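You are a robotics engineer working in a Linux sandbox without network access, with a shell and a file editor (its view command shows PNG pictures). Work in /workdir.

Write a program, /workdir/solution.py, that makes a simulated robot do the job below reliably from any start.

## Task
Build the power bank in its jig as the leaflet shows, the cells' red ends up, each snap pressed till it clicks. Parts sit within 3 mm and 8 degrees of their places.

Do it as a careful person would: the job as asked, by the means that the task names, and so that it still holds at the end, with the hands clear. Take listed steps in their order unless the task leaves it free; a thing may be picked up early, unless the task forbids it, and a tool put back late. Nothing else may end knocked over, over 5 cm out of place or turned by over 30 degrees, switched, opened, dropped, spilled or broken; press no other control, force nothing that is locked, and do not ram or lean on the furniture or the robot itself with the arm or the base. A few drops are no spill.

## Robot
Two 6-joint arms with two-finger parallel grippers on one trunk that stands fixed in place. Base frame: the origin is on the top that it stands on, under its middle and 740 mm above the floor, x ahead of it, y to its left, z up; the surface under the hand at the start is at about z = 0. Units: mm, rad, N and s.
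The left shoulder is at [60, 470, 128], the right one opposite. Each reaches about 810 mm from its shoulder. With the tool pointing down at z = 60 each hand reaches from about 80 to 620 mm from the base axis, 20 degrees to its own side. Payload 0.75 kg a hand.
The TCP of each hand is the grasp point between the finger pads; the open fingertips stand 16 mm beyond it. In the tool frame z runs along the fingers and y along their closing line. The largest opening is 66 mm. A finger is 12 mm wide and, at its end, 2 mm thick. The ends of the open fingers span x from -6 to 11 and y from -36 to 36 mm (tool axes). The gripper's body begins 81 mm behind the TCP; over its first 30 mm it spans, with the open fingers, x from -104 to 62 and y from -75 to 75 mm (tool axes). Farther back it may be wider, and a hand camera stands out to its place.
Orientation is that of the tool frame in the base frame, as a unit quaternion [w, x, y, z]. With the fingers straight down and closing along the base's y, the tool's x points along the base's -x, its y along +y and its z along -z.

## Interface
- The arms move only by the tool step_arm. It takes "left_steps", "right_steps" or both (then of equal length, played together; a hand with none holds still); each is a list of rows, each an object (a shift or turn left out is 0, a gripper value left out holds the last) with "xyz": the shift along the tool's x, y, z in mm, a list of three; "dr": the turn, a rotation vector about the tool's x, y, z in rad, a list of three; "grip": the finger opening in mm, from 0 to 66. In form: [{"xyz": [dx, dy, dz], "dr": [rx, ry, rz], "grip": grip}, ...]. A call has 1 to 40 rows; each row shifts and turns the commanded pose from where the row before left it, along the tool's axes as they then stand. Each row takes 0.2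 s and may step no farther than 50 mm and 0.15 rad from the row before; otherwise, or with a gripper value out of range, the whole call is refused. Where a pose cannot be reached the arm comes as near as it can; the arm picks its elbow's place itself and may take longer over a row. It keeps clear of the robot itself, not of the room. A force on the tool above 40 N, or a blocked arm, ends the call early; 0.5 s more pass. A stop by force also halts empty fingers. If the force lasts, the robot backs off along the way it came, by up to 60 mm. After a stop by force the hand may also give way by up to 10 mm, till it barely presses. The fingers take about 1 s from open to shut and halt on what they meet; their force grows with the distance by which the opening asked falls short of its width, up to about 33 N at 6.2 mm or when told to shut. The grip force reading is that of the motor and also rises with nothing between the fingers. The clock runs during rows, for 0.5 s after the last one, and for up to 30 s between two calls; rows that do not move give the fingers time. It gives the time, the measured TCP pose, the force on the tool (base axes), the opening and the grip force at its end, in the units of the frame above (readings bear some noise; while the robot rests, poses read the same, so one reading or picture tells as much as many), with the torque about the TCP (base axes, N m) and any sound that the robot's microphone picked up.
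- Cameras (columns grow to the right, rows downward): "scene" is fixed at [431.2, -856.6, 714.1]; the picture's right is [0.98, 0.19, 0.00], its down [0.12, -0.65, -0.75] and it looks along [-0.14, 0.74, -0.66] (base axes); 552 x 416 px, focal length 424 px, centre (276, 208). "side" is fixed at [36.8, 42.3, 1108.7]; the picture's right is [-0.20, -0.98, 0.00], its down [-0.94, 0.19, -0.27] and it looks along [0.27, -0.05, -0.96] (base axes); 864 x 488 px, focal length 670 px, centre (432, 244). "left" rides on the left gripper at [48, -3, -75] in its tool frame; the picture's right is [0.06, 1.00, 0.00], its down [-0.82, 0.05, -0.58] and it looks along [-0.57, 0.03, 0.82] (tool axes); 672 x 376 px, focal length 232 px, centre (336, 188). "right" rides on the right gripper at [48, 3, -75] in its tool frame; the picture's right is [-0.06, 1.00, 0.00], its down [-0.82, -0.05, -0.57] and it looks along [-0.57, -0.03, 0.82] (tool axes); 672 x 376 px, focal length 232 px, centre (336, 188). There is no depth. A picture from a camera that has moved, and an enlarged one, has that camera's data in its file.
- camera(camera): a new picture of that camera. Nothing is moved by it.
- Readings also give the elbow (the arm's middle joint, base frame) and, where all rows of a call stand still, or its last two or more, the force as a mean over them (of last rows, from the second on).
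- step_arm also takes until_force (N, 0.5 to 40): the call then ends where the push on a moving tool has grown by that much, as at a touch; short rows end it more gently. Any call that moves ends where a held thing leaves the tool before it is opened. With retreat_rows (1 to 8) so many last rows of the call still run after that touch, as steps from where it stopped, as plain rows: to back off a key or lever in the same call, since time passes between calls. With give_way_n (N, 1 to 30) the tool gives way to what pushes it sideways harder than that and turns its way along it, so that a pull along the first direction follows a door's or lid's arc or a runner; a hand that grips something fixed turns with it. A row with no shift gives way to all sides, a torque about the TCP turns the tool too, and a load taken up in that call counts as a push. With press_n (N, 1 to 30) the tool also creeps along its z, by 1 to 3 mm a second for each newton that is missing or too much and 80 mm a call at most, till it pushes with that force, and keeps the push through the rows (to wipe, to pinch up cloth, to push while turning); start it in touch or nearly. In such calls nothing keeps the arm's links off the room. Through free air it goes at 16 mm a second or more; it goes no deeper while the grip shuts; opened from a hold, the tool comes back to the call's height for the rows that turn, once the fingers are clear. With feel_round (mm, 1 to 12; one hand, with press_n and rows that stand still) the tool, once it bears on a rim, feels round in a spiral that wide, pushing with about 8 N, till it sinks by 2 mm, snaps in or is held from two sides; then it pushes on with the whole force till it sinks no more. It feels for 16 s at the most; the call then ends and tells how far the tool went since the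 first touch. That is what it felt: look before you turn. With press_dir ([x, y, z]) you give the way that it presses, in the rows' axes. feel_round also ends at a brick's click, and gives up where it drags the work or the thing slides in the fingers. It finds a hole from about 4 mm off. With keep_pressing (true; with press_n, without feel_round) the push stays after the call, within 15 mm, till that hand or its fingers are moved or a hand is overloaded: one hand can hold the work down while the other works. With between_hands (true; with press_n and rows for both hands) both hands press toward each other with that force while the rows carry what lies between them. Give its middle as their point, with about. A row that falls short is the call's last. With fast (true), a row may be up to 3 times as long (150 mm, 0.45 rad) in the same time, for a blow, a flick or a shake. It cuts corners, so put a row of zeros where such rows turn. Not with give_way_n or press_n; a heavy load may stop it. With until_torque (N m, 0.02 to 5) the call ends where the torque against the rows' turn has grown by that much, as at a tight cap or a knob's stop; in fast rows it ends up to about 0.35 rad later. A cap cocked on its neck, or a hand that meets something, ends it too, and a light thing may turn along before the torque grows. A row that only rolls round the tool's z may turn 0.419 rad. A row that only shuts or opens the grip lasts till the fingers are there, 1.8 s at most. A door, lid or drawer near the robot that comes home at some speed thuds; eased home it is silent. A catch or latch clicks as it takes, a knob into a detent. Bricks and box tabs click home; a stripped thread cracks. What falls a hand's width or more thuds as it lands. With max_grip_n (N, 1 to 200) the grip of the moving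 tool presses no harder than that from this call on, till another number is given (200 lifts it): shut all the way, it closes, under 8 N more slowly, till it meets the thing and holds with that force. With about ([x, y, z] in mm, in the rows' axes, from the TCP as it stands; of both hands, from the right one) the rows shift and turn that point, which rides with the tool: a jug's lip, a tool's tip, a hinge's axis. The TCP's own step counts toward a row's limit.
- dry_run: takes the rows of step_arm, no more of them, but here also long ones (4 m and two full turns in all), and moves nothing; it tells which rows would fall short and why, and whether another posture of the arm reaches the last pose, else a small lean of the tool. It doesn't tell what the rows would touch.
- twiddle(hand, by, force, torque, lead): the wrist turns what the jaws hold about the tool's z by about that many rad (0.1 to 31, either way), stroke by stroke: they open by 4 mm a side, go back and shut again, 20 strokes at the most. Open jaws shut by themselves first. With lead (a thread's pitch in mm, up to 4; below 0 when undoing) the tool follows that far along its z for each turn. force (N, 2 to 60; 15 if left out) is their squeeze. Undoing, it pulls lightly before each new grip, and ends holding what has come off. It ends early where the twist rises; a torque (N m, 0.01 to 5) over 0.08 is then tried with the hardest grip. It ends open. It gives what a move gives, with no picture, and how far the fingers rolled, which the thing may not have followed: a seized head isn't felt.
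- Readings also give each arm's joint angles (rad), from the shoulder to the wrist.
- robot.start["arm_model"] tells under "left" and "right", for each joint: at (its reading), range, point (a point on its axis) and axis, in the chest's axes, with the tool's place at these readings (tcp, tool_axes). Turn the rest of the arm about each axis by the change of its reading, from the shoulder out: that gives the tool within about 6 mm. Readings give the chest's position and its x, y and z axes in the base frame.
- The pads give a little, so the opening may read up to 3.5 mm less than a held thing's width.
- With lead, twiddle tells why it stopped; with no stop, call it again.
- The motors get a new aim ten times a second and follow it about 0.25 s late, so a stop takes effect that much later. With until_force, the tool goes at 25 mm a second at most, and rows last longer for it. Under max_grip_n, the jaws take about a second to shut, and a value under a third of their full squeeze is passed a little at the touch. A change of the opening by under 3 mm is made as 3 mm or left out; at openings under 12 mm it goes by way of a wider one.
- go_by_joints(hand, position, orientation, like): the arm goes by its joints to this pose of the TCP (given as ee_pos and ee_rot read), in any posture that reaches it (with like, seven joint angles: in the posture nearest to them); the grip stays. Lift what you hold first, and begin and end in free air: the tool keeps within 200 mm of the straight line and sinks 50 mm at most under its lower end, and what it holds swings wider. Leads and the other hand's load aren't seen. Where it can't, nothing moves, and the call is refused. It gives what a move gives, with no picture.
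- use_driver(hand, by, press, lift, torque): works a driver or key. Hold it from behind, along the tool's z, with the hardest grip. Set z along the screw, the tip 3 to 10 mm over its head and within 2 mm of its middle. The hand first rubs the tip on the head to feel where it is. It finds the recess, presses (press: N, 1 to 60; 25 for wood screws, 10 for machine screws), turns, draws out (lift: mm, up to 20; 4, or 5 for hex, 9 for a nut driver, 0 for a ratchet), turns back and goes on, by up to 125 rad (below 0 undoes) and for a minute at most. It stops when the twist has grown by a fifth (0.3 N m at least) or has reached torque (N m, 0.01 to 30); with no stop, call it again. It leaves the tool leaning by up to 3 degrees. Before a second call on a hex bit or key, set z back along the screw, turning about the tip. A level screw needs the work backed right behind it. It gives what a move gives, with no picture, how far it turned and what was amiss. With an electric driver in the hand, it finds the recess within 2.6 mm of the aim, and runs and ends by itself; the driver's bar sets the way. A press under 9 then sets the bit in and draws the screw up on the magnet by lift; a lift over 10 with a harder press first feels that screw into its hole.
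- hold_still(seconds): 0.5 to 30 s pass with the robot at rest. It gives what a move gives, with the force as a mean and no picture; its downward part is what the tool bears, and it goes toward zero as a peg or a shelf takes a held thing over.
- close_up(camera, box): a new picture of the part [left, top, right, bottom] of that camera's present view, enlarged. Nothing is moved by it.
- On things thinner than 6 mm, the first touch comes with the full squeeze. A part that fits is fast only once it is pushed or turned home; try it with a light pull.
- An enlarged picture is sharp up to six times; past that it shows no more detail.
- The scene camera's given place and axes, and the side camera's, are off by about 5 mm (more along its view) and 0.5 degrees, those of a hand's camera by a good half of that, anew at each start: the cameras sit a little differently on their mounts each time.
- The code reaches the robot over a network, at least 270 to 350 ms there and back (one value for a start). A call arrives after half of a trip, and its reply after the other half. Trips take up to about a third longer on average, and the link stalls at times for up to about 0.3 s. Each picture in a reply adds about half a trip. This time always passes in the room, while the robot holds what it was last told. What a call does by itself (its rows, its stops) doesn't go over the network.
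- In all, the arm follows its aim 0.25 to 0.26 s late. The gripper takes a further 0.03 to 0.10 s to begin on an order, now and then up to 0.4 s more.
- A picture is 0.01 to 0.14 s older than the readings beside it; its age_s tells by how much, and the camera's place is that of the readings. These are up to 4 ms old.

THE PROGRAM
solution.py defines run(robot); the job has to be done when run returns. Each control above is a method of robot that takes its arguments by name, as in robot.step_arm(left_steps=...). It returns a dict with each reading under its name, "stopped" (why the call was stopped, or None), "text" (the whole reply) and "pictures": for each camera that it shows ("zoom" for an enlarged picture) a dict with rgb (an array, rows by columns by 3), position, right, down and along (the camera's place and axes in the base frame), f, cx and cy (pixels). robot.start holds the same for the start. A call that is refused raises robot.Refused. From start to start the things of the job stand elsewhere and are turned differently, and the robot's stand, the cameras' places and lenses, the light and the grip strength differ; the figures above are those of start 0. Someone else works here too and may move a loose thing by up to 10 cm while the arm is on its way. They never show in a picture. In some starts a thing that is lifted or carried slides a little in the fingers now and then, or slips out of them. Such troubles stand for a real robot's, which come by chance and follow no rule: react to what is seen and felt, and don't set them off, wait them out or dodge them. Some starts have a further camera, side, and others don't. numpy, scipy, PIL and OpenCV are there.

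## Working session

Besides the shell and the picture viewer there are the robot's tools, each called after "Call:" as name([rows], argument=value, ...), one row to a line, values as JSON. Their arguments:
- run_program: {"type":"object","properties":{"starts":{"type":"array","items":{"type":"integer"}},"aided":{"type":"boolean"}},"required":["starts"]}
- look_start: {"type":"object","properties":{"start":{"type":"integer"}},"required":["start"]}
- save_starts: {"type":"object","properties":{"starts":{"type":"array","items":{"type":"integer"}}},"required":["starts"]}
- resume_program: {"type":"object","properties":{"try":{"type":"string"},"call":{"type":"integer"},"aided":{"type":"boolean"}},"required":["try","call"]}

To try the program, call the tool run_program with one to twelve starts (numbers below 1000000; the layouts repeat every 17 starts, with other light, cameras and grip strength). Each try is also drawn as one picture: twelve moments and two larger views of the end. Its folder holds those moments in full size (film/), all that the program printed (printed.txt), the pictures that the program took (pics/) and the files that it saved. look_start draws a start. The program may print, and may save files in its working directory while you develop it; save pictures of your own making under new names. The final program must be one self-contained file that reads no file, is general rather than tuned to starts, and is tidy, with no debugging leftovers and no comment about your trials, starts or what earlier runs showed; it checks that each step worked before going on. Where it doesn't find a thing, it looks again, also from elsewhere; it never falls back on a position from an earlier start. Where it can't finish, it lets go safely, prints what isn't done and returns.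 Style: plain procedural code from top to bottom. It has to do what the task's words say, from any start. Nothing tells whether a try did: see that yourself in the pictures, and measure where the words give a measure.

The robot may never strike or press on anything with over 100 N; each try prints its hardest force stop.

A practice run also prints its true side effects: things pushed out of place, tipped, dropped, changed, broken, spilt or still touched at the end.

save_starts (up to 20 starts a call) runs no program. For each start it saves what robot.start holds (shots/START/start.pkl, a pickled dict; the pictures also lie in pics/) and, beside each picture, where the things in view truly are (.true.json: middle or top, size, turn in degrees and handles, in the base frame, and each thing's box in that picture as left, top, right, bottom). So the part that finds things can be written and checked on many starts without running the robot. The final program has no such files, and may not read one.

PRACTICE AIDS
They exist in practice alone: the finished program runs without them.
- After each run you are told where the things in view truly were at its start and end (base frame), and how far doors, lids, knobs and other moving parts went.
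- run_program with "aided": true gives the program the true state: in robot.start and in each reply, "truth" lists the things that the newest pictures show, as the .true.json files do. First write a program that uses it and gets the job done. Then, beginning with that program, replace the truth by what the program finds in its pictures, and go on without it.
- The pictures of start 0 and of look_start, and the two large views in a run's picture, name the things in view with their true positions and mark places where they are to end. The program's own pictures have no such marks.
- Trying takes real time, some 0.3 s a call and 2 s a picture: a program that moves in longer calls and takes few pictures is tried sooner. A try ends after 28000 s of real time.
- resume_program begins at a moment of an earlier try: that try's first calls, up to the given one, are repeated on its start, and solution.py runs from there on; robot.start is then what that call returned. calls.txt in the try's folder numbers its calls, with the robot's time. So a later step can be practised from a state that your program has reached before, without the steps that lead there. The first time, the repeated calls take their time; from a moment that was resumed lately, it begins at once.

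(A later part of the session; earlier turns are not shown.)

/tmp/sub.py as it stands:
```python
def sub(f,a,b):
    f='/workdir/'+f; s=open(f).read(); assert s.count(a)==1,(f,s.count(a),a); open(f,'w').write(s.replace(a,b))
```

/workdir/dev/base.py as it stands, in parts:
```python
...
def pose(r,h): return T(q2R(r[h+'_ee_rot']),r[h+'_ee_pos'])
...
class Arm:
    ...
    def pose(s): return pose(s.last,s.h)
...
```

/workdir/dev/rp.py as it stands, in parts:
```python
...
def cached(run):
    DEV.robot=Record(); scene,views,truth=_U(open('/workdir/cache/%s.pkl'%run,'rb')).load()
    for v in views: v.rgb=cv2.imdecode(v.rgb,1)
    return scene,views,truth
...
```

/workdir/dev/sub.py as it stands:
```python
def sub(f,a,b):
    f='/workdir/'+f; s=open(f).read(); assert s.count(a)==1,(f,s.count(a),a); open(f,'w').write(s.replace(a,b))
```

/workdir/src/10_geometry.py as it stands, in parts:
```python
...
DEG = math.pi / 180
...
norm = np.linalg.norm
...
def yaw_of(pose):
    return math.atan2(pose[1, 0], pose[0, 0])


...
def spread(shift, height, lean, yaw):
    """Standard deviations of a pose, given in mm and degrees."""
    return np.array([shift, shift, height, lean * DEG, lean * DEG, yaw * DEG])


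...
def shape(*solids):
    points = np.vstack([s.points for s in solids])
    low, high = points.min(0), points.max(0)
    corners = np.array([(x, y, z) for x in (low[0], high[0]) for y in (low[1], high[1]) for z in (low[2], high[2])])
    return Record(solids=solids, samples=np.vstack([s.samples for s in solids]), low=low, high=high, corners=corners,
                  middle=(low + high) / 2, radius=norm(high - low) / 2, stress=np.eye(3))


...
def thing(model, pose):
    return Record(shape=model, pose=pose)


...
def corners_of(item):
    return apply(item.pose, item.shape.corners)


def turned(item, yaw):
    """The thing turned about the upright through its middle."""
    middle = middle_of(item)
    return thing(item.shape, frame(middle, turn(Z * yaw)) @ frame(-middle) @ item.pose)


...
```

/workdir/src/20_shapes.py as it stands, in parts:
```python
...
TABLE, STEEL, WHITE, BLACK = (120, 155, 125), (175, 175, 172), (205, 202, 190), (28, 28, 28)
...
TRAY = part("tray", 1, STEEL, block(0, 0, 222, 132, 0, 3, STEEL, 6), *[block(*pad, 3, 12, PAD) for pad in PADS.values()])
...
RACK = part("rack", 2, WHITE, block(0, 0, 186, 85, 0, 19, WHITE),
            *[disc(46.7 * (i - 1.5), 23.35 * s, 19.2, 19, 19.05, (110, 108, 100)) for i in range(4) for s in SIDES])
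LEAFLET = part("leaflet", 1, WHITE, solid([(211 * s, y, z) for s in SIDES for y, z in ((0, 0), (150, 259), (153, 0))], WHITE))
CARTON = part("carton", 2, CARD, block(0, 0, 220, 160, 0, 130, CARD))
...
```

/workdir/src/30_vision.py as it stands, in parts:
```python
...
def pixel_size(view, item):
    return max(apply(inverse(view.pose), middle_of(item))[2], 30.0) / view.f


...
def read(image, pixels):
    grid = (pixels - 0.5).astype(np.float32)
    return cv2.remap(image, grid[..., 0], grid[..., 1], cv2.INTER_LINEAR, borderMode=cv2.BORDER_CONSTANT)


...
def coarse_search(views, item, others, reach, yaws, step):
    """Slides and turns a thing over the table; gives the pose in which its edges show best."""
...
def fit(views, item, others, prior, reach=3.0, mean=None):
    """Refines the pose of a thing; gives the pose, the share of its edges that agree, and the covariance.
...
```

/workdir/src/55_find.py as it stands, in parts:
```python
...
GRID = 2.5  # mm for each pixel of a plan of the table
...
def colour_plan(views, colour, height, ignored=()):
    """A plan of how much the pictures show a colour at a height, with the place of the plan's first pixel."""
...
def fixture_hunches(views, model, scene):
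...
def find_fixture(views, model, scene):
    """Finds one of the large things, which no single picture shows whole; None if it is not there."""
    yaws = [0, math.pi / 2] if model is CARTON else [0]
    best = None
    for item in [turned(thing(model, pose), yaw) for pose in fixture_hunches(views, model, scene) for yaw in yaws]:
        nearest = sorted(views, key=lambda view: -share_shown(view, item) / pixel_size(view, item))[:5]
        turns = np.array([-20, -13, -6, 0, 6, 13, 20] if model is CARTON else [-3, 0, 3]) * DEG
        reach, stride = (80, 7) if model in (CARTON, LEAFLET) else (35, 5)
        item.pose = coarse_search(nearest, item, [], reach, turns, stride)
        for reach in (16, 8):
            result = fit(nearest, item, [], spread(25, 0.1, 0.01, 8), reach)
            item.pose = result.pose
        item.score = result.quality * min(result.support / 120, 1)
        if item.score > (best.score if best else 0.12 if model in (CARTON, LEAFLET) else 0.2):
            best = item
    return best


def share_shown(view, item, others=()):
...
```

```bash
cd /workdir && wc -l runs/030_start117/notes.txt && head -120 runs/030_start117/notes.txt | cut -c1-200
```

```text
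2938 runs/030_start117/notes.txt
48 calibrated left 7 7 [-0.1 -0.3 -0.   1.3  2.   2.5 -0.4  0.1  0.   0.   0. ]
63 calibrated right 7 7 [-0.   0.   0.   0.8 -0.1 -4.6 -0.5  0.  -0.1 -0.2 -0.2]
67 pad sleeve []
67 pad upper spacer []
67 pad contact plate [np.float64(0.1004461230300058)]
67 pad cell []
67 pad lower spacer []
67 pad top cap [np.float64(0.18406282893429413)]
67 pad charging circuit [np.float64(0.13180219678001032)]
67 pad charge display [np.float64(0.21440382666395894)]
67 pad torch emitter [np.float64(0.2352159355328547)]
67 pad red knob [np.float64(0.010734717252855424)]
67 found [('upper', 0.7), ('cell', 0.81), ('cell', 0.8), ('cell', 0.8), ('cell', 0.8), ('cell', 0.79), ('cell', 0.66), ('cell', 0.38), ('top c', 0.87), ('leafl', 0.28), ('carto', 0.69), ('rack', 0.77)
71 candidate sleeve 0.02 [252.8  20.8  48.2] 92
71 candidate sleeve 0.02 [233.4 -72.9  46. ] 0
71 candidate sleeve 0.02 [ 246.2 -142.9   30.7] 90
71 candidate contact plate 0.04 [ 232.3 -237.1    3.2] 2
71 candidate contact plate 0.02 [216.7  98.7   5.6] 0
71 candidate contact plate 0.02 [333.7 226.3   3.3] 1
71 candidate cell 0.33 [ 184.4 -186.4   38.6] 178 #1
76 closer cell 0.20 [ 177.2 -218.3   40.5] 4 #2
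76 candidate cell 0.32 [ 173.1 -209.8   17.8] 86 #3
80 closer cell 0.21 [ 170.4 -221.5   31.3] 6 #4
80 candidate cell 0.27 [ 203.5 -190.    35.6] 1
80 candidate lower spacer 0.25 [239.2 118.1  49.1] 81
80 candidate lower spacer 0.15 [ 199.1 -178.9   30. ] 92
80 candidate lower spacer 0.07 [ 195.6 -121.6   48.5] 91
80 candidate charging circuit 0.77 [ 182.5 -211.     2.5] 1 #5
84 closer charging circuit 0.83 [ 182.3 -207.     8. ] 0 #6
84 candidate charge display 0.50 [334.9 218.4  17.2] 87 #7
89 closer charge display 0.61 [717.1 223.6  10.9] 90 #8
89 candidate torch emitter 0.30 [592.3 239.    6.9] 180 #9
93 closer torch emitter 0.56 [576.6 262.1  16. ] 92 #10
93 candidate red knob 0.02 [ 270.6 -240.8    5.6] 0
93 candidate red knob 0.00 [679.8 281.5  15.5] 0
93 candidate red knob 0.00 [ 315.8 -230.6    6.5] 0
97 candidate sleeve 0.02 [254.3 -27.8  53.6] 90
97 candidate sleeve 0.02 [253.8  19.9  44.1] 2
97 candidate sleeve 0.01 [232.4 -61.4  29.9] 90
97 candidate contact plate 0.02 [ 239.1 -151.2    9.1] 1
97 candidate contact plate 0.02 [29.  90.4  5.6] 1
97 candidate contact plate 0.00 [172.2 161.4   5.7] 0
97 candidate cell 0.51 [ 181.2 -188.1   11.4] 92 #11
102 closer cell 0.16 [ 184.5 -194.3   10.6] 94 #12
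102 candidate cell 0.39 [ 211.3 -200.3   13.8] 90 #13
106 closer cell 0.11 [ 284.4 -249.8   36.2] 172 #14
106 candidate cell 0.16 [230.1  96.2  34.2] 2
106 candidate lower spacer 0.27 [266.2  98.8  50.2] 87 #15
111 closer lower spacer 0.31 [276.   97.2  52.3] 85 #16
111 candidate lower spacer 0.24 [216.1 223.7  48.6] 89
111 candidate lower spacer 0.19 [289.4 206.1  27.7] 90
111 candidate red knob 0.00 [679.8 281.5  15.5] 0
111 candidate red knob 0.00 [334.  308.1   6.5] 0
111 candidate red knob 0.00 [334.  210.6   6.5] 0
115 candidate sleeve 0.05 [470.5 240.4  31.1] 90
115 candidate sleeve 0.04 [533.4 249.6  32.5] 85
115 candidate sleeve 0.02 [245.2  15.4  49.4] 4
115 candidate contact plate 0.04 [546.4 218.6   3.5] 4
115 candidate contact plate 0.01 [242.8 -36.5   6.3] 0
115 candidate contact plate 0.01 [225.6  97.2   4.9] 0
115 candidate cell 0.12 [556.9 312.3  11.3] 90
115 candidate cell 0.08 [529.5 230.2  32.9] 1
115 candidate cell 0.07 [521.7 216.3  34.9] 1
115 candidate lower spacer 0.25 [609.5 208.1  32. ] 93
115 candidate lower spacer 0.23 [582.9 233.8  48.2] 88
115 candidate lower spacer 0.13 [541.  223.2  49.9] 91
115 candidate red knob 0.38 [ 643.4 -213.     5.8] 0 #17
120 closer red knob 0.02 [ 777.7 -356.7   11.8] 91 #18
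120 candidate red knob 0.03 [640.3 205.    7.7] 90
120 candidate red knob 0.01 [573.  212.3  11.1] 90
124 candidate sleeve 0.40 [ 532.5 -208.9   27.9] 94 #19
128 closer sleeve 0.36 [ 456.4 -251.2   53.8] 1 #20
128 candidate sleeve 0.32 [ 485.7 -202.3   54.1] 89 #21
132 closer sleeve 0.41 [ 493.2 -222.7   49.9] 87 #22
132 lettering 0.00
132 candidate contact plate 0.04 [ 336.1 -265.1    5.5] 1
132 candidate contact plate 0.02 [ 31.8 -83.8   6.9] 2
132 candidate contact plate 0.01 [ 470.2 -259.6    6.5] 0
132 candidate cell 0.30 [240.8  68.1  35.1] 178 #23
137 closer cell 0.10 [265.1 134.3  36.8] 177 #24
137 candidate cell 0.10 [ 245.7 -247.1   35.2] 180
137 candidate cell 0.09 [ 408.8 -241.1   33.3] 2
137 candidate lower spacer 0.43 [268.5  25.3  28.1] 89 #25
141 closer lower spacer 0.36 [270.6  65.5  54.9] 89 #26
141 candidate lower spacer 0.26 [267.  -22.5  50.2] 92
141 candidate lower spacer 0.15 [ 410.2 -227.6   49.1] 92
141 candidate red knob 0.01 [ 270.5 -241.2    7.6] 0
141 candidate red knob 0.01 [ 385.5 -234.3    9.2] 90
141 candidate red knob 0.00 [679.8 281.5  15.5] 0
145 candidate contact plate 0.02 [216.8  97.1   5.7] 0
145 candidate contact plate 0.02 [ 236.8 -240.9    3.5] 1
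145 candidate contact plate 0.00 [350.1 215.5   4.2] 0
145 candidate cell 0.61 [ 179.4 -186.7   13.1] 89 #27
150 closer cell 0.15 [ 298.2 -271.4   32.6] 10 #28
150 candidate cell 0.17 [ 222.1 -186.2   12.4] 92
150 candidate lower spacer 0.28 [239.1 117.7  49.4] 81 #29
155 closer lower spacer 0.30 [268.8  80.1  50.3] 88 #30
155 candidate lower spacer 0.10 [ 197.2 -127.4   48.1] 92
155 candidate lower spacer 0.06 [308.  210.8  47.2] 89
155 candidate red knob 0.01 [612.6 236.9   5.5] 0
155 candidate red knob 0.00 [679.8 281.5  15.5] 0
155 candidate red knob 0.00 [ 315.8 -230.1    6.5] 0
159 candidate contact plate 0.05 [278.6 242.    5.3] 1
159 candidate contact plate 0.02 [29.6 84.6  7. ] 1
159 candidate contact plate 0.02 [ 129.8 -160.7    4.6] 0
159 candidate cell 0.60 [ 189.5 -182.7   14.7] 88 #31
164 closer cell 0.26 [ 177.9 -217.4   36.7] 177 #32
164 candidate lower spacer 0.26 [268.3  77.1  48.6] 93
164 candidate lower spacer 0.23 [289.5 206.   25.8] 90
164 candidate lower spacer 0.23 [262.9 235.6  25.2] 94
164 candidate red knob 0.00 [679.8 281.5  15.5] 0
164 candidate red knob 0.00 [333.5 309.9   6.5] 0
164 candidate red knob 0.00 [333.5 209.9   6.5] 0
169 candidate contact plate 0.11 [604.6 221.2   5.9] 5
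169 candidate contact plate 0.02 [547.3 215.7   4.6] 2
169 candidate contact plate 0.02 [217.6  79.9   7.9] 2
169 candidate cell 0.18 [524.4 240.4  35.5] 0
169 candidate cell 0.14 [607.5 339.5  35.6] 180
169 candidate cell 0.12 [556.  314.6  10.8] 91
169 candidate lower spacer 0.30 [592.8 213.7  48.5] 95 #33
```

View /workdir/runs/030_start117/film.png

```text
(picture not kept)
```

```bash
cd /workdir && cat dev/rp.py dev/sv.py; sed -n 60,172p src/58_survey.py; sed -n 84,114p src/55_find.py
```

```text
# replays a run's survey up to the search for parts, and caches scene and views: rp.py run...
import os; os.chdir('/tmp')
exec(open('/workdir/dev/vis.py').read())
exec(open('/workdir/dev/dev.py').read())
def note(*a,**k): pass
class Done(Exception): pass
class Fake:
    Refused=KeyError
    def __init__(s,run):
        b,n=run.split('_start'); s.d,s.L=load(int(b),int(n)); s.L=s.L[:110]; s.i=0; s.start=dict(s.L[0][2])
        s.start['pictures']={k:picf(glob.glob(s.d+'/pics/000_%s.png'%k)[0]) for k in('left','right')} if glob.glob(s.d+'/pics/000_left.png') else s.start['pictures']
    def __getattr__(s,n):
        def f(**kw):
            s.i+=1; m,k,r=s.L[s.i]
            assert m==n,(s.i,m,n)
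            return {**r,'pictures':{'zoom':pic(s.d,s.i)}} if n=='close_up' else r
        return f
def cache(run):
    global find_parts
    DEV.robot=Fake(run); scene=make_scene(DEV.robot); keep=find_parts
    def stop(scene,views,model):
        cur={}
        for _,_,r in DEV.robot.L[:DEV.robot.i]:
            if r.get('truth') and len(r['truth'])>len(cur): cur=r['truth']
        for v in views: v.rgb=cv2.imencode('.png',v.rgb)[1]
        _P(open('/workdir/cache/%s.pkl'%run,'wb')).dump((scene,views,cur)); raise Done
    find_parts=stop
    try: survey(scene)
    except Done: print(run,'ok',end='; ',flush=True)
    except AssertionError as e: print(run,'diverged',e)
    find_parts=keep
def cached(run):
    DEV.robot=Record(); scene,views,truth=_U(open('/workdir/cache/%s.pkl'%run,'rb')).load()
    for v in views: v.rgb=cv2.imdecode(v.rgb,1)
    return scene,views,truth
if __name__=='__main__' and sys.argv[0].endswith('rp.py'):
    for run in sys.argv[1:]: cache(run)
import sys; A=sys.argv[1:]; sys.argv=['x']
exec(open('/workdir/dev/rp.py').read())
NAMES={LOWER:'lower',UPPER:'upper',PLATE:'contact',CIRCUIT:'charging',DISPLAY:'charge d',EMITTER:'torch',SLEEVE:'blue',CAP:'top',CELL:'round'}
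for run in A:
    scene,views,truth=cached(run); o=[]; P={}
    def note(*a,**k):
        if a[0]=='pad' and a[2]: P[a[1]]=a[2][0]
    for m in [globals()[n] for n in os.environ.get('M','SLEEVE UPPER PLATE CELL LOWER CAP CIRCUIT DISPLAY EMITTER KNOB').split()]:
        find_parts(scene,views,m); got=[i for i in scene.loose if i.shape is m]; w=''
        for i in got:
            e=min([norm(np.array(t['centre'][:2])-middle_of(i)[:2]) for t in truth if m in NAMES and t['name'].startswith(NAMES[m])],default=0)
            if m is not CELL or e>16 or i.score<.6: w+=' %d%s'%(100*i.score,'!%d'%e if e>16 else '')
        o.append(m.name[:4]+w+('(%d)'%(100*P[m.name]) if m.name in P and (not got or got[0].score!=P[m.name]) else '')+(' MISSING' if len(got)<NEEDED[m] else ''))
    print(run[-2:],*o,'|',*['%s %d'%(f.shape.name[:4],100*f.score) for f in scene.fixtures[4:]],flush=True)
    return views


def missing(scene, model):
    return NEEDED[model] - sum(item.shape is model for item in scene.loose + scene.built)


def add_part(scene, views, item):
    if item.shape is SLEEVE:
        item.pose = read_lettering(views, item)
    scene.loose.append(item)


def look_over(scene, place, distance, swings):
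    """Pictures of a place from several sides, taken by the nearer arm if it can."""
    views, things = [], obstacles(scene)
    arms = sorted(scene.arms, key=lambda arm: norm(arm.points[1] - place))
    for swing in swings:
        for scale, arm, lean in itertools.product((1, 1.3, 1.7), arms, (25, 12, 0, 38, -15, 50)):
            joints = joints_for(arm, viewpoint(arm, place, scale * distance, lean * DEG, swing * DEG))
            if joints is not None and headroom(arm, joints, things) > 20:
                travel(scene, arm, joints)
                views.append(look(arm))
                break
    return views


def on_pad(scene, model):
    """The pose that a part would have on its pad, if the tray has one for it."""
    return [item.pose @ frame((*PADS[model][:2], 12)) for item in scene.fixtures if item.shape is TRAY and model in PADS]


def find_parts(scene, views, model):
    """Adds the parts of one kind that the pictures show: on the tray's pad, or else anywhere on the table."""
    found = [examine(views, thing(model, pose), obstacles(scene), 7, np.array([-6, 0, 6]) * DEG) for pose in on_pad(scene, model)]
    note("pad", model.name, [item.score for item in found])
    if not found or found[0].score < 0.45:
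        rotations = ON_SIDE[:1] if model is SLEEVE else UPRIGHT + ON_SIDE[:1] if model is CELL else UPRIGHT
        rests = [resting(model, rotation) for rotation in rotations]
        found = sightings(scene, views, model, rests, NEEDED[model], on_pad(scene, model))
    for item in found[:NEEDED[model]]:
        if item.score > 0.33:
            add_part(scene, views, item)


def survey(scene):
    """Calibrates the arms and finds the jig, the furniture and the parts."""
    swing_to(scene.arms[1], scene.arms[1].rest)
    views = []
    for arm in scene.arms:
        own = sweep(arm, 430, 12)
        fit_mount(arm, own)
        views += own
    find_jig(scene, views)
    for arm in scene.arms:
        views += calibrate(scene, arm)
    views = [place_view(view) for view in views]
    scene.table = table_outline(views)
    for model in (LEAFLET, CARTON, RACK, TRAY):
        item = find_fixture(views, model, scene)
        scene.fixtures += [item] if item else []
        if item and model is TRAY:
            views += look_over(scene, item.pose[:3, 3], 270, (-25, 25))
    for model in NEEDED:
        find_parts(scene, views, model)
    note("found", [(i.shape.name[:5], round(float(i.score), 2)) for i in scene.loose + scene.fixtures[4:]])
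    for model in NEEDED:
        search(scene, model, scene.jig.pose[:3, 3])


# ---------------------------------------------------------------- looking for parts that are not where they were

def review(scene, views, place):
    """Forgets the loose parts round a place that new pictures do not bear out."""
    for item in [item for item in scene.loose if norm((middle_of(item) - place)[:2]) < 150]:
        others = neighbours(item, obstacles(scene))
        clear = [view for view in views if share_shown(view, item, others) > 0.8]
        if clear and examine(clear, item, others, 7, [0]).score < 0.22:
            note("gone", item.shape.name, middle_of(item))
            scene.loose.remove(item)


def pick_out(scene, views, model, heights, guesses):
    """Adds a missing part to the scene if the pictures show it in any rest, and closer ones agree."""
    rests = [raised(resting(model, rotation), height) for height in heights for rotation in FALLEN_RESTS[model]]
    for item in sightings(scene, views, model, rests, 1, guesses, lean=6)[:3]:
        note("candidate", model.name, item.score, middle_of(item), round(tilt_of(item.pose) / DEG), view=views[0] if item.score > 0.27 else None, items=[item])
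        if item.score > 0.27:
            close = look_over(scene, middle_of(item), 190, (-30, 30))
            floor = min(heights, key=lambda height: abs(corners_of(item)[:, 2].min() - height))
            rests = [raised(resting(model, rotation), floor) for rotation in FALLEN_RESTS[model]]
            for best in sightings(scene, close, model, rests, 1, [item.pose, *guesses], lean=10, enough=1)[:1] if close else []:
                note("closer", model.name, best.score, middle_of(best), round(tilt_of(best.pose) / DEG), view=close[0], items=[best])
                if best.score > 0.4:
                    add_part(scene, close, best)
                    return


def search(scene, model, place, heights=(), guesses=()):
    """Looks for a missing part round a place, then farther and farther away; heights are those of the work's top."""
    table = np.float32(scene.table)
    spots = [np.array([x, y, 10.0]) for x in range(-90, 600, 165) for y in range(-525, 526, 210)
             if cv2.pointPolygonTest(table, (x, y), True) > -40 and math.hypot(x - 60, abs(y) - 470) > 130]
    for spot in [np.r_[place[:2], 10.0]] + sorted(spots, key=lambda spot: norm(spot - place)):
        if missing(scene, model) <= 0:
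            return
        views = look_over(scene, spot, 330, (-20, 20))
        if views:
            review(scene, views, spot)
            on_work = norm((spot - scene.jig.pose[:3, 3])[:2]) < 180
            for lost in [model] + [other for other in NEEDED if other is not model and missing(scene, other) > 0]:
                own = lost is model
                levels = [3, *(heights if own and on_work else ())]
    yaws = [0.0] if abs(length - width) < 2 else np.arange(0, 360 if model is CIRCUIT else 180, 10) * DEG
    if model is CELL and height > 60:
        marks.append((WHITE, middle + height / 2, np.array([0, 0, 13, 13])))
    if model is EMITTER:
        marks.append(((232, 232, 165), middle + height / 2, np.array([0, 0, 10, 10])))
    if model is CIRCUIT:
        marks.append((PORT, middle + height / 2, np.array([-19, 0, 13, 25])))
    poses, aloft = [], middle - height / 2 > 15
    ignored = [item for item in scene.fixtures if item.shape in (MAST, ARM_BASE)] + known + ([] if aloft else scene.built)
    for colour, level, inner in marks:
        plan, low = colour_plan(views, colour, level, ignored)
        free = open_ground(plan.shape, low, scene, aloft)
        poses.append(patches(plan * free, free, low, inner, inner + [0, 0, 20, 20], yaws, most))
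    return [found[k] @ rest for k in range(most) for found in poses if k < len(found)]


def fixture_hunches(views, model, scene):
    length, width, height = model.high - model.low
    plan, low = colour_plan(views, CARD if model is CARTON else TABLE, height if model is not LEAFLET else 0)
    free = open_ground(plan.shape, low, scene)
    if model is CARTON:
        return patches(plan, cv2.dilate(free, np.ones((100, 100))), low, np.array([0, 0, length, width]),
                       np.array([0, 0, length + 40, width + 40]), np.arange(0, 180, 6) * DEG, 1)
    if model is LEAFLET:
        return patches(1 - plan, cv2.erode(free, np.ones((40, 40))), low, np.array([0, 55, length, 110]),
                       np.array([0, 35, length + 40, 150]), np.arange(-130, -49, 2) * DEG, 4)
    for item in scene.fixtures:
        cv2.fillConvexPoly(plan, cv2.convexHull(np.round((corners_of(item)[:, :2] - low) / GRID).astype(np.int32)), 1)
    return patches((1 - plan) * free, free, low, np.array([0, 0, length, width]), np.array([0, 0, length + 30, width + 30]),
                   np.arange(-180, 0, 4) * DEG, 4)
```

```bash
cd /workdir && export OPENBLAS_NUM_THREADS=1 && ls cache | wc -l && python3 dev/rp.py 030_start117 && cat > /tmp/q.py <<'EOF'
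import sys; sys.argv=['x']
exec(open('/workdir/dev/rp.py').read())
scene,views,truth=cached('030_start117')
for f in scene.fixtures: print(f.shape.name, f.pose[:3,3].round(), round(yaw_of(f.pose)/DEG), getattr(f,'score',None))
print(np.array(scene.table).round().tolist())
print([ (a.gain) for a in scene.arms])
plan,low=colour_plan(views,TABLE,0)
print(plan.shape,low,GRID,TABLE)
im=cv2.cvtColor((plan*255).astype(np.uint8),cv2.COLOR_GRAY2BGR)
for f in scene.fixtures:
    cv2.polylines(im,[cv2.convexHull(np.round((corners_of(f)[:, :2] - low) / GRID).astype(np.int32))],True,(0,0,255),1)
im=cv2.resize(im,None,fx=752/im.shape[0],fy=752/im.shape[0])
v=np.vstack([cv2.resize(views[i].rgb[...,::-1],(672,376)) for i in (1,len(views)//2+3)])
cv2.imwrite('/workdir/view/a.png',np.hstack([im,v]))
EOF
python3 /tmp/q.py; sed -n 1,62p src/55_find.py
```

```text
60
030_start117 ok; jig [314.  52.   0.] -90 None
mast [0. 0. 0.] 0 None
arm base [ 60. 470.   0.] 0 None
arm base [  60. -470.    0.] 0 None
leaflet [262. -13.   0.] -89 0.2828486953213067
carton [690. 507.   0.] 96 0.6948654562705292
rack [302. 288.   0.] -90 0.7736609236166212
tray [685. 243.   0.] -180 0.2540922425666554
[[780.0, -355.0], [773.0, 370.0], [628.0, 685.0], [620.0, 688.0], [578.0, 688.0], [303.0, 680.0], [263.0, 675.0], [-45.0, 375.0], [-50.0, 370.0], [-50.0, 315.0], [-45.0, -322.0], [173.0, -570.0], [745.0, -572.0], [748.0, -572.0], [765.0, -570.0], [775.0, -568.0], [780.0, -532.0]]
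[array([0.8, 0.8, 0.8], dtype=float32), array([0.8, 0.9, 0.9], dtype=float32)]
(576, 436) [-242. -720.] 2.5 (120, 155, 125)

# ---------------------------------------------------------------- finding things by their colour and outline

GRID = 2.5  # mm for each pixel of a plan of the table


def colour_gap(rgb, colour):
    ratio = np.log((rgb + 20) / (colour + 20))
    level = ratio.mean(-1)
    return ((ratio - level[..., None]) ** 2).sum(-1) + 0.08 * level ** 2


def colour_plan(views, colour, height, ignored=()):
    """A plan of how much the pictures show a colour at a height, with the place of the plan's first pixel."""
    outlines = [at_height(view, np.array(view.rgb.shape[1::-1]) * [(0, 0), (1, 0), (1, 1), (0, 1)], height) for view in views]
    low = np.maximum(np.vstack(outlines).min(0)[:2], (-250, -720))
    size = np.maximum((np.minimum(np.vstack(outlines).max(0)[:2], (850, 720)) - low) / GRID, 8).astype(int)
    total, seen = np.zeros(size[::-1], np.float32), np.zeros(size[::-1], np.float32)
    colour = np.float32(colour)
    tolerance = 0.4 * max(colour_gap(np.float32(TABLE), colour), colour_gap(np.float32(TABLE), np.float32(STEEL)))
    for view, outline in zip(views, outlines):
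        small = cv2.resize(view.rgb, None, fx=0.5, fy=0.5, interpolation=cv2.INTER_AREA).astype(np.float32)
        alike = np.exp(-colour_gap(small, colour) / tolerance).astype(np.float32)
        clear = np.ones_like(alike)
        for points in [apply(item.pose, piece.points) for item in view.fingers + list(ignored) for piece in item.shape.solids]:
            if apply(inverse(view.pose), points)[:, 2].min() > 5:
                cv2.fillConvexPoly(clear, cv2.convexHull(np.round(project(view, points) / 2).astype(np.int32)), 0)
        warp = cv2.getPerspectiveTransform(np.float32(project(view, outline) / 2 - 0.5), np.float32((outline[:, :2] - low) / GRID))
        clear = cv2.erode(clear, np.ones((5, 5)))
        total += cv2.warpPerspective(alike * clear, warp, tuple(size.tolist()))
        seen += cv2.warpPerspective(clear, warp, tuple(size.tolist()))
    return total / np.maximum(seen, 1), low


def table_outline(views):
    """The convex outline of the table top, as far as the pictures show it."""
    plan, low = colour_plan(views, TABLE, 0)
    rows, columns = np.nonzero(cv2.erode(np.uint8(plan > 0.45), np.ones((7, 7))))
    return low + GRID * cv2.convexHull(np.c_[columns, rows].astype(np.int32))[:, 0]


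def open_ground(size, low, scene, aloft=False):
    """A plan that is 1 where a loose thing may lie: on the table, or aloft on the work."""
    plan = np.zeros(size, np.float32)
    outlines = [(corners_of(scene.jig)[:, :2] if aloft else scene.table, 1)]
    outlines += [(corners_of(item)[:, :2], 0) for item in scene.loose]
    for item in [] if aloft else scene.fixtures:
        for piece in item.shape.solids:
            points = apply(item.pose, piece.points)
            if item.shape is LEAFLET:
                points = np.vstack([points, points + 400 * item.pose[:3, 1]])
            if item.shape not in (TRAY, RACK) and points[:, 2].max() > 9:
                outlines.append((points[:, :2], 0))
    for points, value in outlines:
        cv2.fillConvexPoly(plan, cv2.convexHull(np.round((points - low) / GRID).astype(np.int32)), value)
    return plan


def patch_kernel(inner, outer, yaw):
    """Gives the mean over a turned rectangle, less that over its surround; both are (x, y, length, width)."""
    count = math.ceil((norm(outer[:2]) + norm(outer[2:]) / 2) / GRID)
    x, y = np.meshgrid(*[np.arange(-count, count + 1) * GRID] * 2)
```

View /workdir/view/a.png

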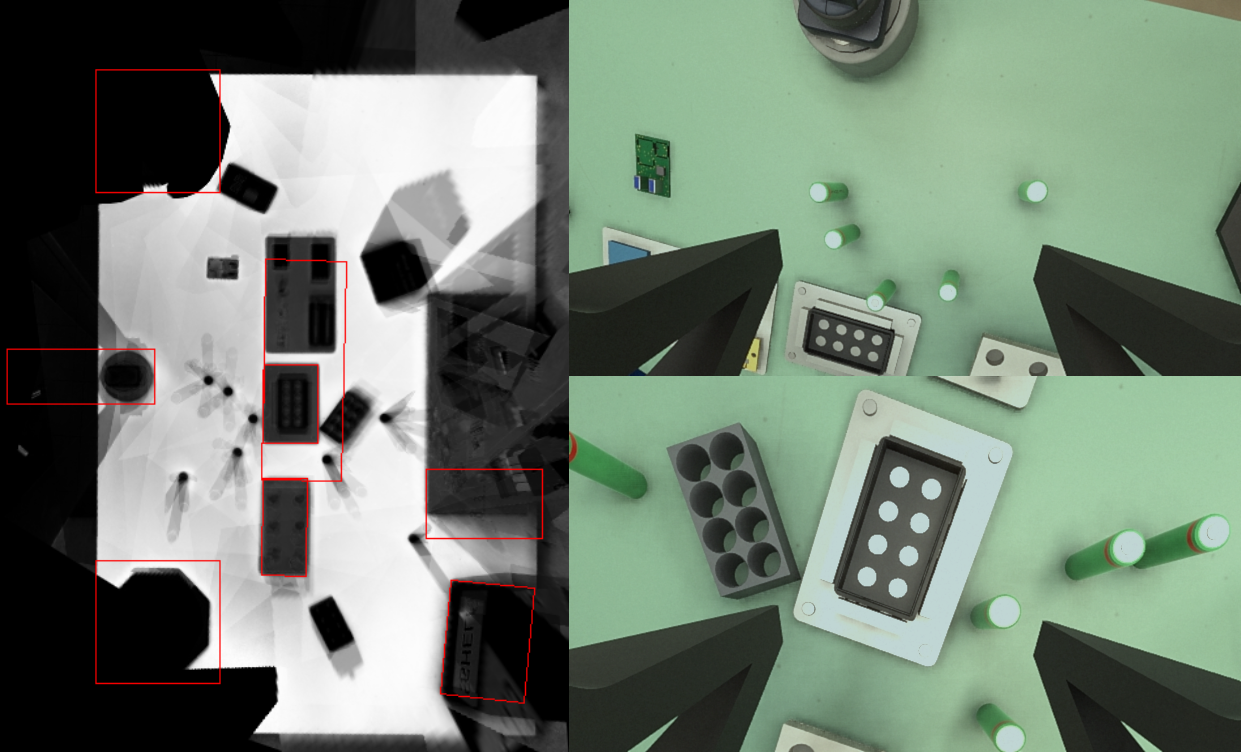

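```bash
cd /workdir && sed -n 62,83p src/55_find.py; grep -n "^LEAFLET\|^CARTON\|^RACK\|^TRAY" -A3 src/20_shapes.py; for f in runs/02[5-8]*/notes.txt runs/030*/notes.txt; do echo -n "$(echo $f | sed 's/.*start//;s/\/.*//') "; grep -m1 " found " $f | grep -oE "'(leafl|carto|rack|tray)', [0-9.]+" | tr -d "'," | sed 's/ 0\././' | tr '\n' ' '; echo -n "| "; done
```

```text
    x, y = np.meshgrid(*[np.arange(-count, count + 1) * GRID] * 2)
    along, across = x * math.cos(yaw) + y * math.sin(yaw), y * math.cos(yaw) - x * math.sin(yaw)
    inside, within = ((abs(along - r[0]) <= r[2] / 2) & (abs(across - r[1]) <= r[3] / 2) for r in (inner, outer))
    return np.float32(inside / inside.sum() - 0.7 * (within & ~inside) / (within & ~inside).sum())


def patches(plan, free, low, inner, outer, yaws, most):
    """The places and turns at which a rectangle stands out of a plan, the clearest first."""
    scores = np.array([cv2.filter2D(plan, -1, patch_kernel(inner, outer, yaw), borderType=cv2.BORDER_CONSTANT) for yaw in yaws])
    best, found = scores.max(0) * free, []
    while len(found) < most and best.max() > 0.04:
        row, column = np.unravel_index(best.argmax(), best.shape)
        found.append(flat(*(low + GRID * np.array([column, row])), 0, yaws[scores[:, row, column].argmax()]))
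        cv2.circle(best, (int(column), int(row)), int(max(0.8 * min(inner[2:]), 16) / GRID), 0, -1)
    return found


def hunches(views, model, rest, scene, known, most):
    """Poses in which the colours that no known thing accounts for suggest that a part lies."""
    length, width, height = np.ptp(apply(rest, model.corners), axis=0)
    middle = apply(rest, model.middle)[2]
    marks = [(model.colour, middle + (0 if model is CELL else 0.35 * height), np.array([0, 0, length, width]))]
70:TRAY = part("tray", 1, STEEL, block(0, 0, 222, 132, 0, 3, STEEL, 6), *[block(*pad, 3, 12, PAD) for pad in PADS.values()])
71:TRAY.samples = np.vstack([piece.samples for piece in TRAY.solids[:3]])
72:RACK = part("rack", 2, WHITE, block(0, 0, 186, 85, 0, 19, WHITE),
73-            *[disc(46.7 * (i - 1.5), 23.35 * s, 19.2, 19, 19.05, (110, 108, 100)) for i in range(4) for s in SIDES])
74:LEAFLET = part("leaflet", 1, WHITE, solid([(211 * s, y, z) for s in SIDES for y, z in ((0, 0), (150, 259), (153, 0))], WHITE))
75:CARTON = part("carton", 2, CARD, block(0, 0, 220, 160, 0, 130, CARD))
76-ARM_BASE = part("arm base", 1, SOOT, disc(0, 0, 236, 0, 6, SOOT), disc(0, 0, 160, 6, 90, SOOT), disc(0, 0, 170, 90, 170, SOOT))
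77-MAST = part("mast", 1, GREY, disc(0, 0, 104, 0, 45, GREY), block(0, 0, 70, 70, 45, 105, GREY),
78-            *[solid([(36 - 0.364 * z + 26 * sx, 26 * sy, z) for z in (low, low + 70) for sx, sy in CORNERS], GREY, 20)
51 leafl.59 carto.6 rack.64 tray.9 | 52 leafl.35 carto.6 rack.7 tray.87 | 53 leafl.47 carto.74 rack.79 tray.25 | 54 leafl.64 carto.48 rack.69 tray.89 | 55 leafl.3 carto.67 rack.68 tray.82 | 56 leafl.47 carto.21 rack.78 tray.83 | 57 leafl.64 carto.67 rack.73 tray.69 | 58 leafl.59 carto.58 rack.79 tray.7 | 59 leafl.38 carto.6 rack.78 tray.8 | 60 leafl.47 carto.62 rack.81 tray.83 | 61 leafl.22 carto.65 rack.74 tray.81 | 63 leafl.39 carto.68 rack.73 tray.7 | 62 leafl.46 carto.56 rack.81 tray.86 | 64 leafl.4 carto.26 rack.64 tray.9 | 65 leafl.37 carto.6 tray.63 | 66 leafl.33 carto.79 rack.81 tray.84 | 70 leafl.37 carto.77 rack.79 tray.24 | 72 leafl.35 carto.47 rack.78 tray.63 | 73 leafl.31 carto.23 rack.78 tray.95 | 74 leafl.49 carto.68 rack.73 tray.8 | 75 leafl.48 carto.6 rack.8 tray.82 | 76 leafl.45 carto.67 rack.79 tray.78 | 77 leafl.48 carto.41 rack.78 tray.78 | 78 leafl.4 carto.7 rack.69 tray.64 | 79 leafl.36 carto.51 rack.71 tray.87 | 80 leafl.44 carto.67 rack.68 tray.86 | 81 leafl.43 carto.5 rack.77 tray.75 | 82 leafl.61 carto.61 rack.75 tray.54 | 83 leafl.46 carto.84 rack.81 tray.76 | 84 leafl.55 carto.6 rack.7 tray.42 | 85 leafl.77 carto.63 rack.74 tray.84 | 86 leafl.41 carto.66 rack.81 tray.94 | 87 leafl.55 carto.74 rack.8 tray.38 | 88 leafl.55 carto.35 rack.67 tray.86 | 89 leafl.84 carto.68 rack.65 tray.83 | 90 leafl.28 carto.34 rack.8 tray.88 | 100 leafl.39 carto.79 rack.81 tray.86 | 101 leafl.7 carto.65 rack.67 tray.49 | 102 leafl.44 carto.48 rack.78 tray.8 | 91 leafl.76 carto.72 rack.81 tray.76 | 92 leafl.47 carto.25 rack.79 tray.67 | 93 leafl.38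 carto.56 rack.79 tray.87 | 94 leafl.64 carto.67 rack.73 tray.87 | 95 leafl.34 carto.65 rack.71 tray.5 | 96 leafl.52 carto.64 rack.78 tray.56 | 97 leafl.6 carto.64 rack.74 tray.89 | 98 leafl.37 carto.23 rack.74 tray.9 | 99 leafl.63 carto.51 rack.75 tray.65 | 115 leafl.32 carto.14 rack.68 tray.81 | 116 leafl.69 carto.61 rack.78 tray.67 | 117 leafl.28 carto.69 rack.77 tray.25 | 118 leafl.52 carto.64 rack.7 tray.53 | 119 leafl.61 carto.57 rack.79 tray.9 | 120 leafl.42 carto.51 rack.81 tray.85 | 121 leafl.4 carto.69 rack.77 tray.24 | 122 leafl.65 carto.36 rack.71 tray.85 | 123 leafl.4 carto.62 rack.81 tray.74 | 124 leafl.37 carto.23 rack.82 tray.85 | 125 leafl.74 carto.63 rack.8 tray.78 | 126 leafl.53 carto.56 rack.79 tray.67 | 
```

```bash
cd /workdir && export OPENBLAS_NUM_THREADS=1 && ls cache | tr '\n' ' ' | sed 's/_start/:/g;s/.pkl//g'; (python3 dev/rp.py 030_start115 030_start121 030_start118 030_start124 028_start95 028_start98 & python3 dev/rp.py 027_start90 027_start84 027_start87 028_start101 030_start119 030_start120; wait); cat > dev/fx.py <<'EOF'
import sys; A=sys.argv[1:]; sys.argv=['x']
exec(open('/workdir/dev/rp.py').read())
for run in A:
    scene,views,truth=cached(run); old={f.shape.name:f for f in scene.fixtures[4:]}; scene.fixtures=scene.fixtures[:4]; scene.loose=[]
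    plan,low=colour_plan(views,TABLE,0); o=[]
    for model in (LEAFLET,CARTON,RACK,TRAY):
        c=[]
        if model in (LEAFLET,TRAY):
          for pose in fixture_hunches(views,model,scene):
            item=thing(model,pose)
            nearest = sorted(views, key=lambda view: -share_shown(view, item) / pixel_size(view, item))[:5]
            item.pose = coarse_search(nearest, item, [], 80 if model is LEAFLET else 35, np.array([-3,0,3])*DEG, 7 if model is LEAFLET else 5)
            for reach in (16, 8):
                result = fit(nearest, item, [], spread(25, 0.1, 0.01, 8), reach); item.pose = result.pose
            m=np.zeros(plan.shape,np.uint8); cv2.fillConvexPoly(m,cv2.convexHull(np.round((corners_of(item)[:, :2] - low) / GRID).astype(np.int32)),1)
            same=model.name in old and norm(old[model.name].pose[:3,3]-item.pose[:3,3])<25
            c.append('%s%d,%d s%d t%d'%('*'*same,*item.pose[:2,3],100*result.quality*min(result.support/120,1),100*plan[m>0].mean()))
          o.append(' '.join('['+x+']' for x in c))
        if model.name in old: scene.fixtures.append(old[model.name])
    print(run[9:],*o,sep=' | ',flush=True)
EOF
(python3 dev/fx.py 030_start117 030_start115 030_start121 030_start118 030_start124 028_start95 028_start98 > /tmp/a.txt & python3 dev/fx.py 027_start90 027_start84 027_start87 028_start101 030_start119 030_start120 > /tmp/b.txt; wait); cat /tmp/a.txt /tmp/b.txt
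```

```text
025:51 025:52 025:53 025:54 025:55 025:56 025:57 025:58 025:59 025:60 025:61 025:63 026:62 026:64 026:65 026:66 026:70 026:72 026:73 026:74 026:75 026:76 026:77 026:78 027:79 027:80 027:81 027:82 027:83 027:84 027:85 027:86 027:87 027:88 027:89 027:90 030:117 lb14_028:100 lb14_028:101 lb14_028:102 lb14_028:91 lb14_028:92 lb14_028:93 lb14_028:94 lb14_028:95 lb14_028:96 lb14_028:97 lb14_028:98 lb14_028:99 lb15_028:100 lb15_028:101 lb15_028:102 lb15_028:91 lb15_028:92 lb15_028:93 lb15_028:94 lb15_028:95 lb15_028:96 lb15_028:97 lb15_028:98 lb15_028:99 027_start90 ok; 030_start115 ok; 027_start84 ok; 030_start121 ok; 027_start87 ok; 030_start118 ok; 028_start101 ok; 030_start124 ok; 030_start119 ok; 028_start95 ok; 030_start120 ok; 028_start98 ok; Traceback (most recent call last):
  File "/workdir/dev/fx.py", line 17, in <module>
    c.append('%s%d,%d s%d t%d'%('*'*same,*item.pose[:2,3],100*result.quality*min(result.support/120,1),100*plan[m>0].mean()))
                                ~~~^~~~~
TypeError: can't multiply sequence by non-int of type 'numpy.bool'
Traceback (most recent call last):
  File "/workdir/dev/fx.py", line 17, in <module>
    c.append('%s%d,%d s%d t%d'%('*'*same,*item.pose[:2,3],100*result.quality*min(result.support/120,1),100*plan[m>0].mean()))
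                                ~~~^~~~~
TypeError: can't multiply sequence by non-int of type 'numpy.bool'
```

```bash
cd /workdir && export OPENBLAS_NUM_THREADS=1 && sed -i "s/'\*'\*same/'*'*int(same)/" dev/fx.py && (python3 dev/fx.py 030_start117 030_start115 030_start121 030_start118 030_start124 028_start95 028_start98 025_start61 > /tmp/a.txt & python3 dev/fx.py 027_start90 027_start84 027_start87 028_start101 030_start119 030_start120 025_start53 026_start70 > /tmp/b.txt; wait); cat /tmp/a.txt /tmp/b.txt
```

```text
117 | [570,52 s37 t16] [*262,-12 s28 t39] [659,523 s1 t13] [570,54 s32 t16] | [661,227 s5 t29] [294,615 s2 t58] [262,-296 s6 t51] [537,-271 s4 t58]
115 | [*481,-119 s32 t14] [492,-11 s11 t26] [301,-235 s9 t63] [475,-199 s9 t25] | [*283,-346 s77 t14] [492,-488 s1 t52] [634,175 s2 t37] [517,-393 s18 t43]
121 | [*571,28 s39 t12] [258,105 s13 t46] [256,-134 s15 t42] [634,478 s8 t10] | [*279,-228 s19 t17] [595,-274 s6 t34] [466,-21 s10 t53] [643,-246 s13 t32]
118 | [*533,132 s41 t13] [*534,131 s51 t12] [597,488 s7 t12] [533,242 s13 t21] | [*304,-158 s48 t15] [496,-224 s4 t48] [538,380 s24 t45] [306,-68 s23 t42]
124 | [*572,-49 s37 t11] [255,93 s15 t47] [570,-135 s15 t20] [130,-132 s1 t52] | [*217,-261 s63 t15] [406,-402 s5 t57] [452,86 s12 t57] [256,-179 s17 t33]
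95 | [220,31 s2 t52] [*583,-59 s34 t13] [630,494 s8 t9] [265,-170 s18 t46] | [*334,-322 s54 t19] [445,-276 s14 t28] [469,3 s10 t59] [574,289 s8 t44]
98 | [*480,-113 s37 t12] [214,-237 s17 t33] [491,-4 s22 t23] [471,-290 s24 t22] | [*282,-345 s81 t16] [495,-488 s1 t42] [629,169 s3 t32] [517,-392 s18 t33]
61 | [*579,-61 s21 t11] [629,513 s6 t10] [640,390 s6 t15] [218,31 s2 t51] | [*333,-322 s71 t17] [562,-286 s1 t38] [521,-145 s16 t59] [446,-276 s9 t31]
90 | [*576,-49 s28 t12] [257,94 s16 t48] [577,-134 s13 t19] [142,-150 s1 t47] | [*219,-260 s80 t17] [434,-346 s1 t49] [455,69 s3 t58] [259,-179 s17 t34]
84 | [*535,133 s41 t11] [*535,133 s55 t11] [222,-4 s19 t44] [221,205 s14 t50] | [*305,-158 s37 t14] [501,-222 s3 t42] [539,389 s21 t35] [304,-220 s17 t32]
87 | [*570,26 s55 t11] [256,132 s12 t41] [254,-140 s12 t39] [629,546 s9 t8] | [*279,-232 s40 t14] [597,-276 s4 t31] [516,-30 s13 t33] [645,-264 s7 t32]
101 | [*533,132 s84 t15] [*533,132 s70 t15] [218,-31 s15 t43] [599,7 s2 t17] | [*304,-158 s44 t16] [492,-220 s2 t45] [536,383 s19 t42] [310,-218 s6 t32]
119 | [*526,-97 s46 t12] [*527,-100 s61 t12] [215,-181 s12 t47] [583,248 s6 t14] | [*313,-329 s80 t16] [633,137 s9 t33] [563,-410 s17 t44] [716,-443 s7 t62]
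120 | [214,-12 s15 t48] [210,-249 s14 t34] [*523,-112 s42 t12] [578,396 s4 t10] | [*275,-354 s83 t18] [429,-249 s9 t31] [323,292 s2 t48] [357,189 s2 t47]
53 | [*570,28 s46 t11] [258,134 s19 t45] [629,529 s11 t9] [255,-130 s15 t42] | [*279,-232 s39 t13] [596,-275 s5 t37] [467,-20 s12 t55] [261,-121 s11 t50]
70 | [*570,28 s36 t13] [627,551 s11 t10] [258,133 s20 t48] [603,341 s5 t17] | [*269,-238 s29 t18] [597,-274 s4 t40] [516,-29 s14 t43] [262,-127 s12 t51]
```

```bash
cd /workdir && export OPENBLAS_NUM_THREADS=1 && cat > /tmp/e.py <<'EOF'
exec(open('/workdir/dev/sub.py').read())
f='src/55_find.py'
sub(f,'''def open_ground(size''','''def paint(plan, low, points, value):
    """Fills the convex outline of some points on a plan; gives the plan."""
    return cv2.fillConvexPoly(plan, cv2.convexHull(np.round((points[:, :2] - low) / GRID).astype(np.int32)), value)


def open_ground(size''')
sub(f,"        cv2.fillConvexPoly(plan, cv2.convexHull(np.round((points - low) / GRID).astype(np.int32)), value)\n","        paint(plan, low, points, value)\n")
sub(f,"        cv2.fillConvexPoly(plan, cv2.convexHull(np.round((corners_of(item)[:, :2] - low) / GRID).astype(np.int32)), 1)\n","        paint(plan, low, corners_of(item), 1)\n")
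sub(f,'''    best = None
    for item in [turned(thing(model, pose), yaw)''','''    (plan, low), best = colour_plan(views, TABLE, 0), None
    for item in [turned(thing(model, pose), yaw)''')
sub(f,'''        item.score = result.quality * min(result.support / 120, 1)
        if item.score > (best.score if best else 0.12 if model in (CARTON, LEAFLET) else 0.2):
''','''        under = paint(np.zeros_like(plan), low, corners_of(item), 1)
        bare_table = (plan * under).sum() / max(under.sum(), 1)
        item.score = result.quality * min(result.support / 120, 1) * (1 - 2 * bare_table)
        if item.score > (best.score if best else 0.09):
''')
EOF
python3 /tmp/e.py; cat > dev/fx2.py <<'EOF'
import sys; A=sys.argv[1:]; sys.argv=['x']
exec(open('/workdir/dev/rp.py').read())
for run in A:
    scene,views,truth=cached(run); old={f.shape.name:f for f in scene.fixtures[4:]}; scene.fixtures=scene.fixtures[:4]; scene.loose=[]
    views=views[:-2]; o=[]
    for model in (LEAFLET,CARTON,RACK,TRAY):
        item=find_fixture(views,model,scene); scene.fixtures+=[item] if item else []; p=old.get(model.name)
        d=norm(p.pose[:3,3]-item.pose[:3,3]) if p and item else 0 if p is item else 999
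        o.append(('%d'%(100*item.score) if item else 'none')+(' !%d %s'%(d,item.pose[:2,3].round() if item else '') if d>8 else ''))
    print(run[9:]+':',*o,end=' | ',flush=True)
EOF
L=($(ls cache | grep -v '^lb' | sed 's/.pkl//')); n=${#L[@]}; (timeout 560 python3 dev/fx2.py ${L[@]:0:n/2} > /tmp/a.txt & timeout 560 python3 dev/fx2.py ${L[@]:n/2} > /tmp/b.txt; wait); cat /tmp/a.txt /tmp/b.txt
```

```text
51: 38 52 34 56 | 52: 25 52 44 54 | 53: 36 64 59 17 | 54: 47 44 47 62 | 55: 20 57 !43 [736. 468.] 35 43 | 56: 39 16 60 64 | 57: 45 58 !42 [733. 374.] 43 41 | 58: 43 52 54 46 | 59: 28 54 52 52 | 60: 33 53 53 54 | 61: 16 56 50 54 | 63: 28 58 49 44 | 62: 35 47 57 56 | 64: 30 21 45 61 | 65: 25 53 42 40 | 66: 25 69 56 54 | 70: 27 65 55 15 | 72: 26 40 54 38 | 73: 23 17 52 66 | 74: 37 61 51 52 | 75: 35 54 57 53 | 76: 34 61 56 52 | 77: 38 36 59 55 | 78: 30 61 45 40 | 79: 26 43 49 56 | 80: 34 58 51 57 | 81: 31 45 54 49 | 82: 43 54 50 33 | 83: 33 72 51 50 | 84: 42 52 52 29 | 85: 55 56 49 53 | 86: 31 58 56 63 | 87: 42 64 55 26 | 88: 38 31 42 54 | 89: 61 60 41 54 | 90: 21 28 55 57 | 101: 48 54 40 32 | 95: 24 56 42 30 | 98: 27 18 53 60 | 115: 23 11 43 56 | 117: 17 !320 [576.  57.] 60 46 52 !533 [ 331. -156.] | 118: 38 55 49 37 | 119: 45 51 53 60 | 120: 31 45 55 53 | 121: 29 59 55 16 | 124: 28 18 59 57 | 
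```

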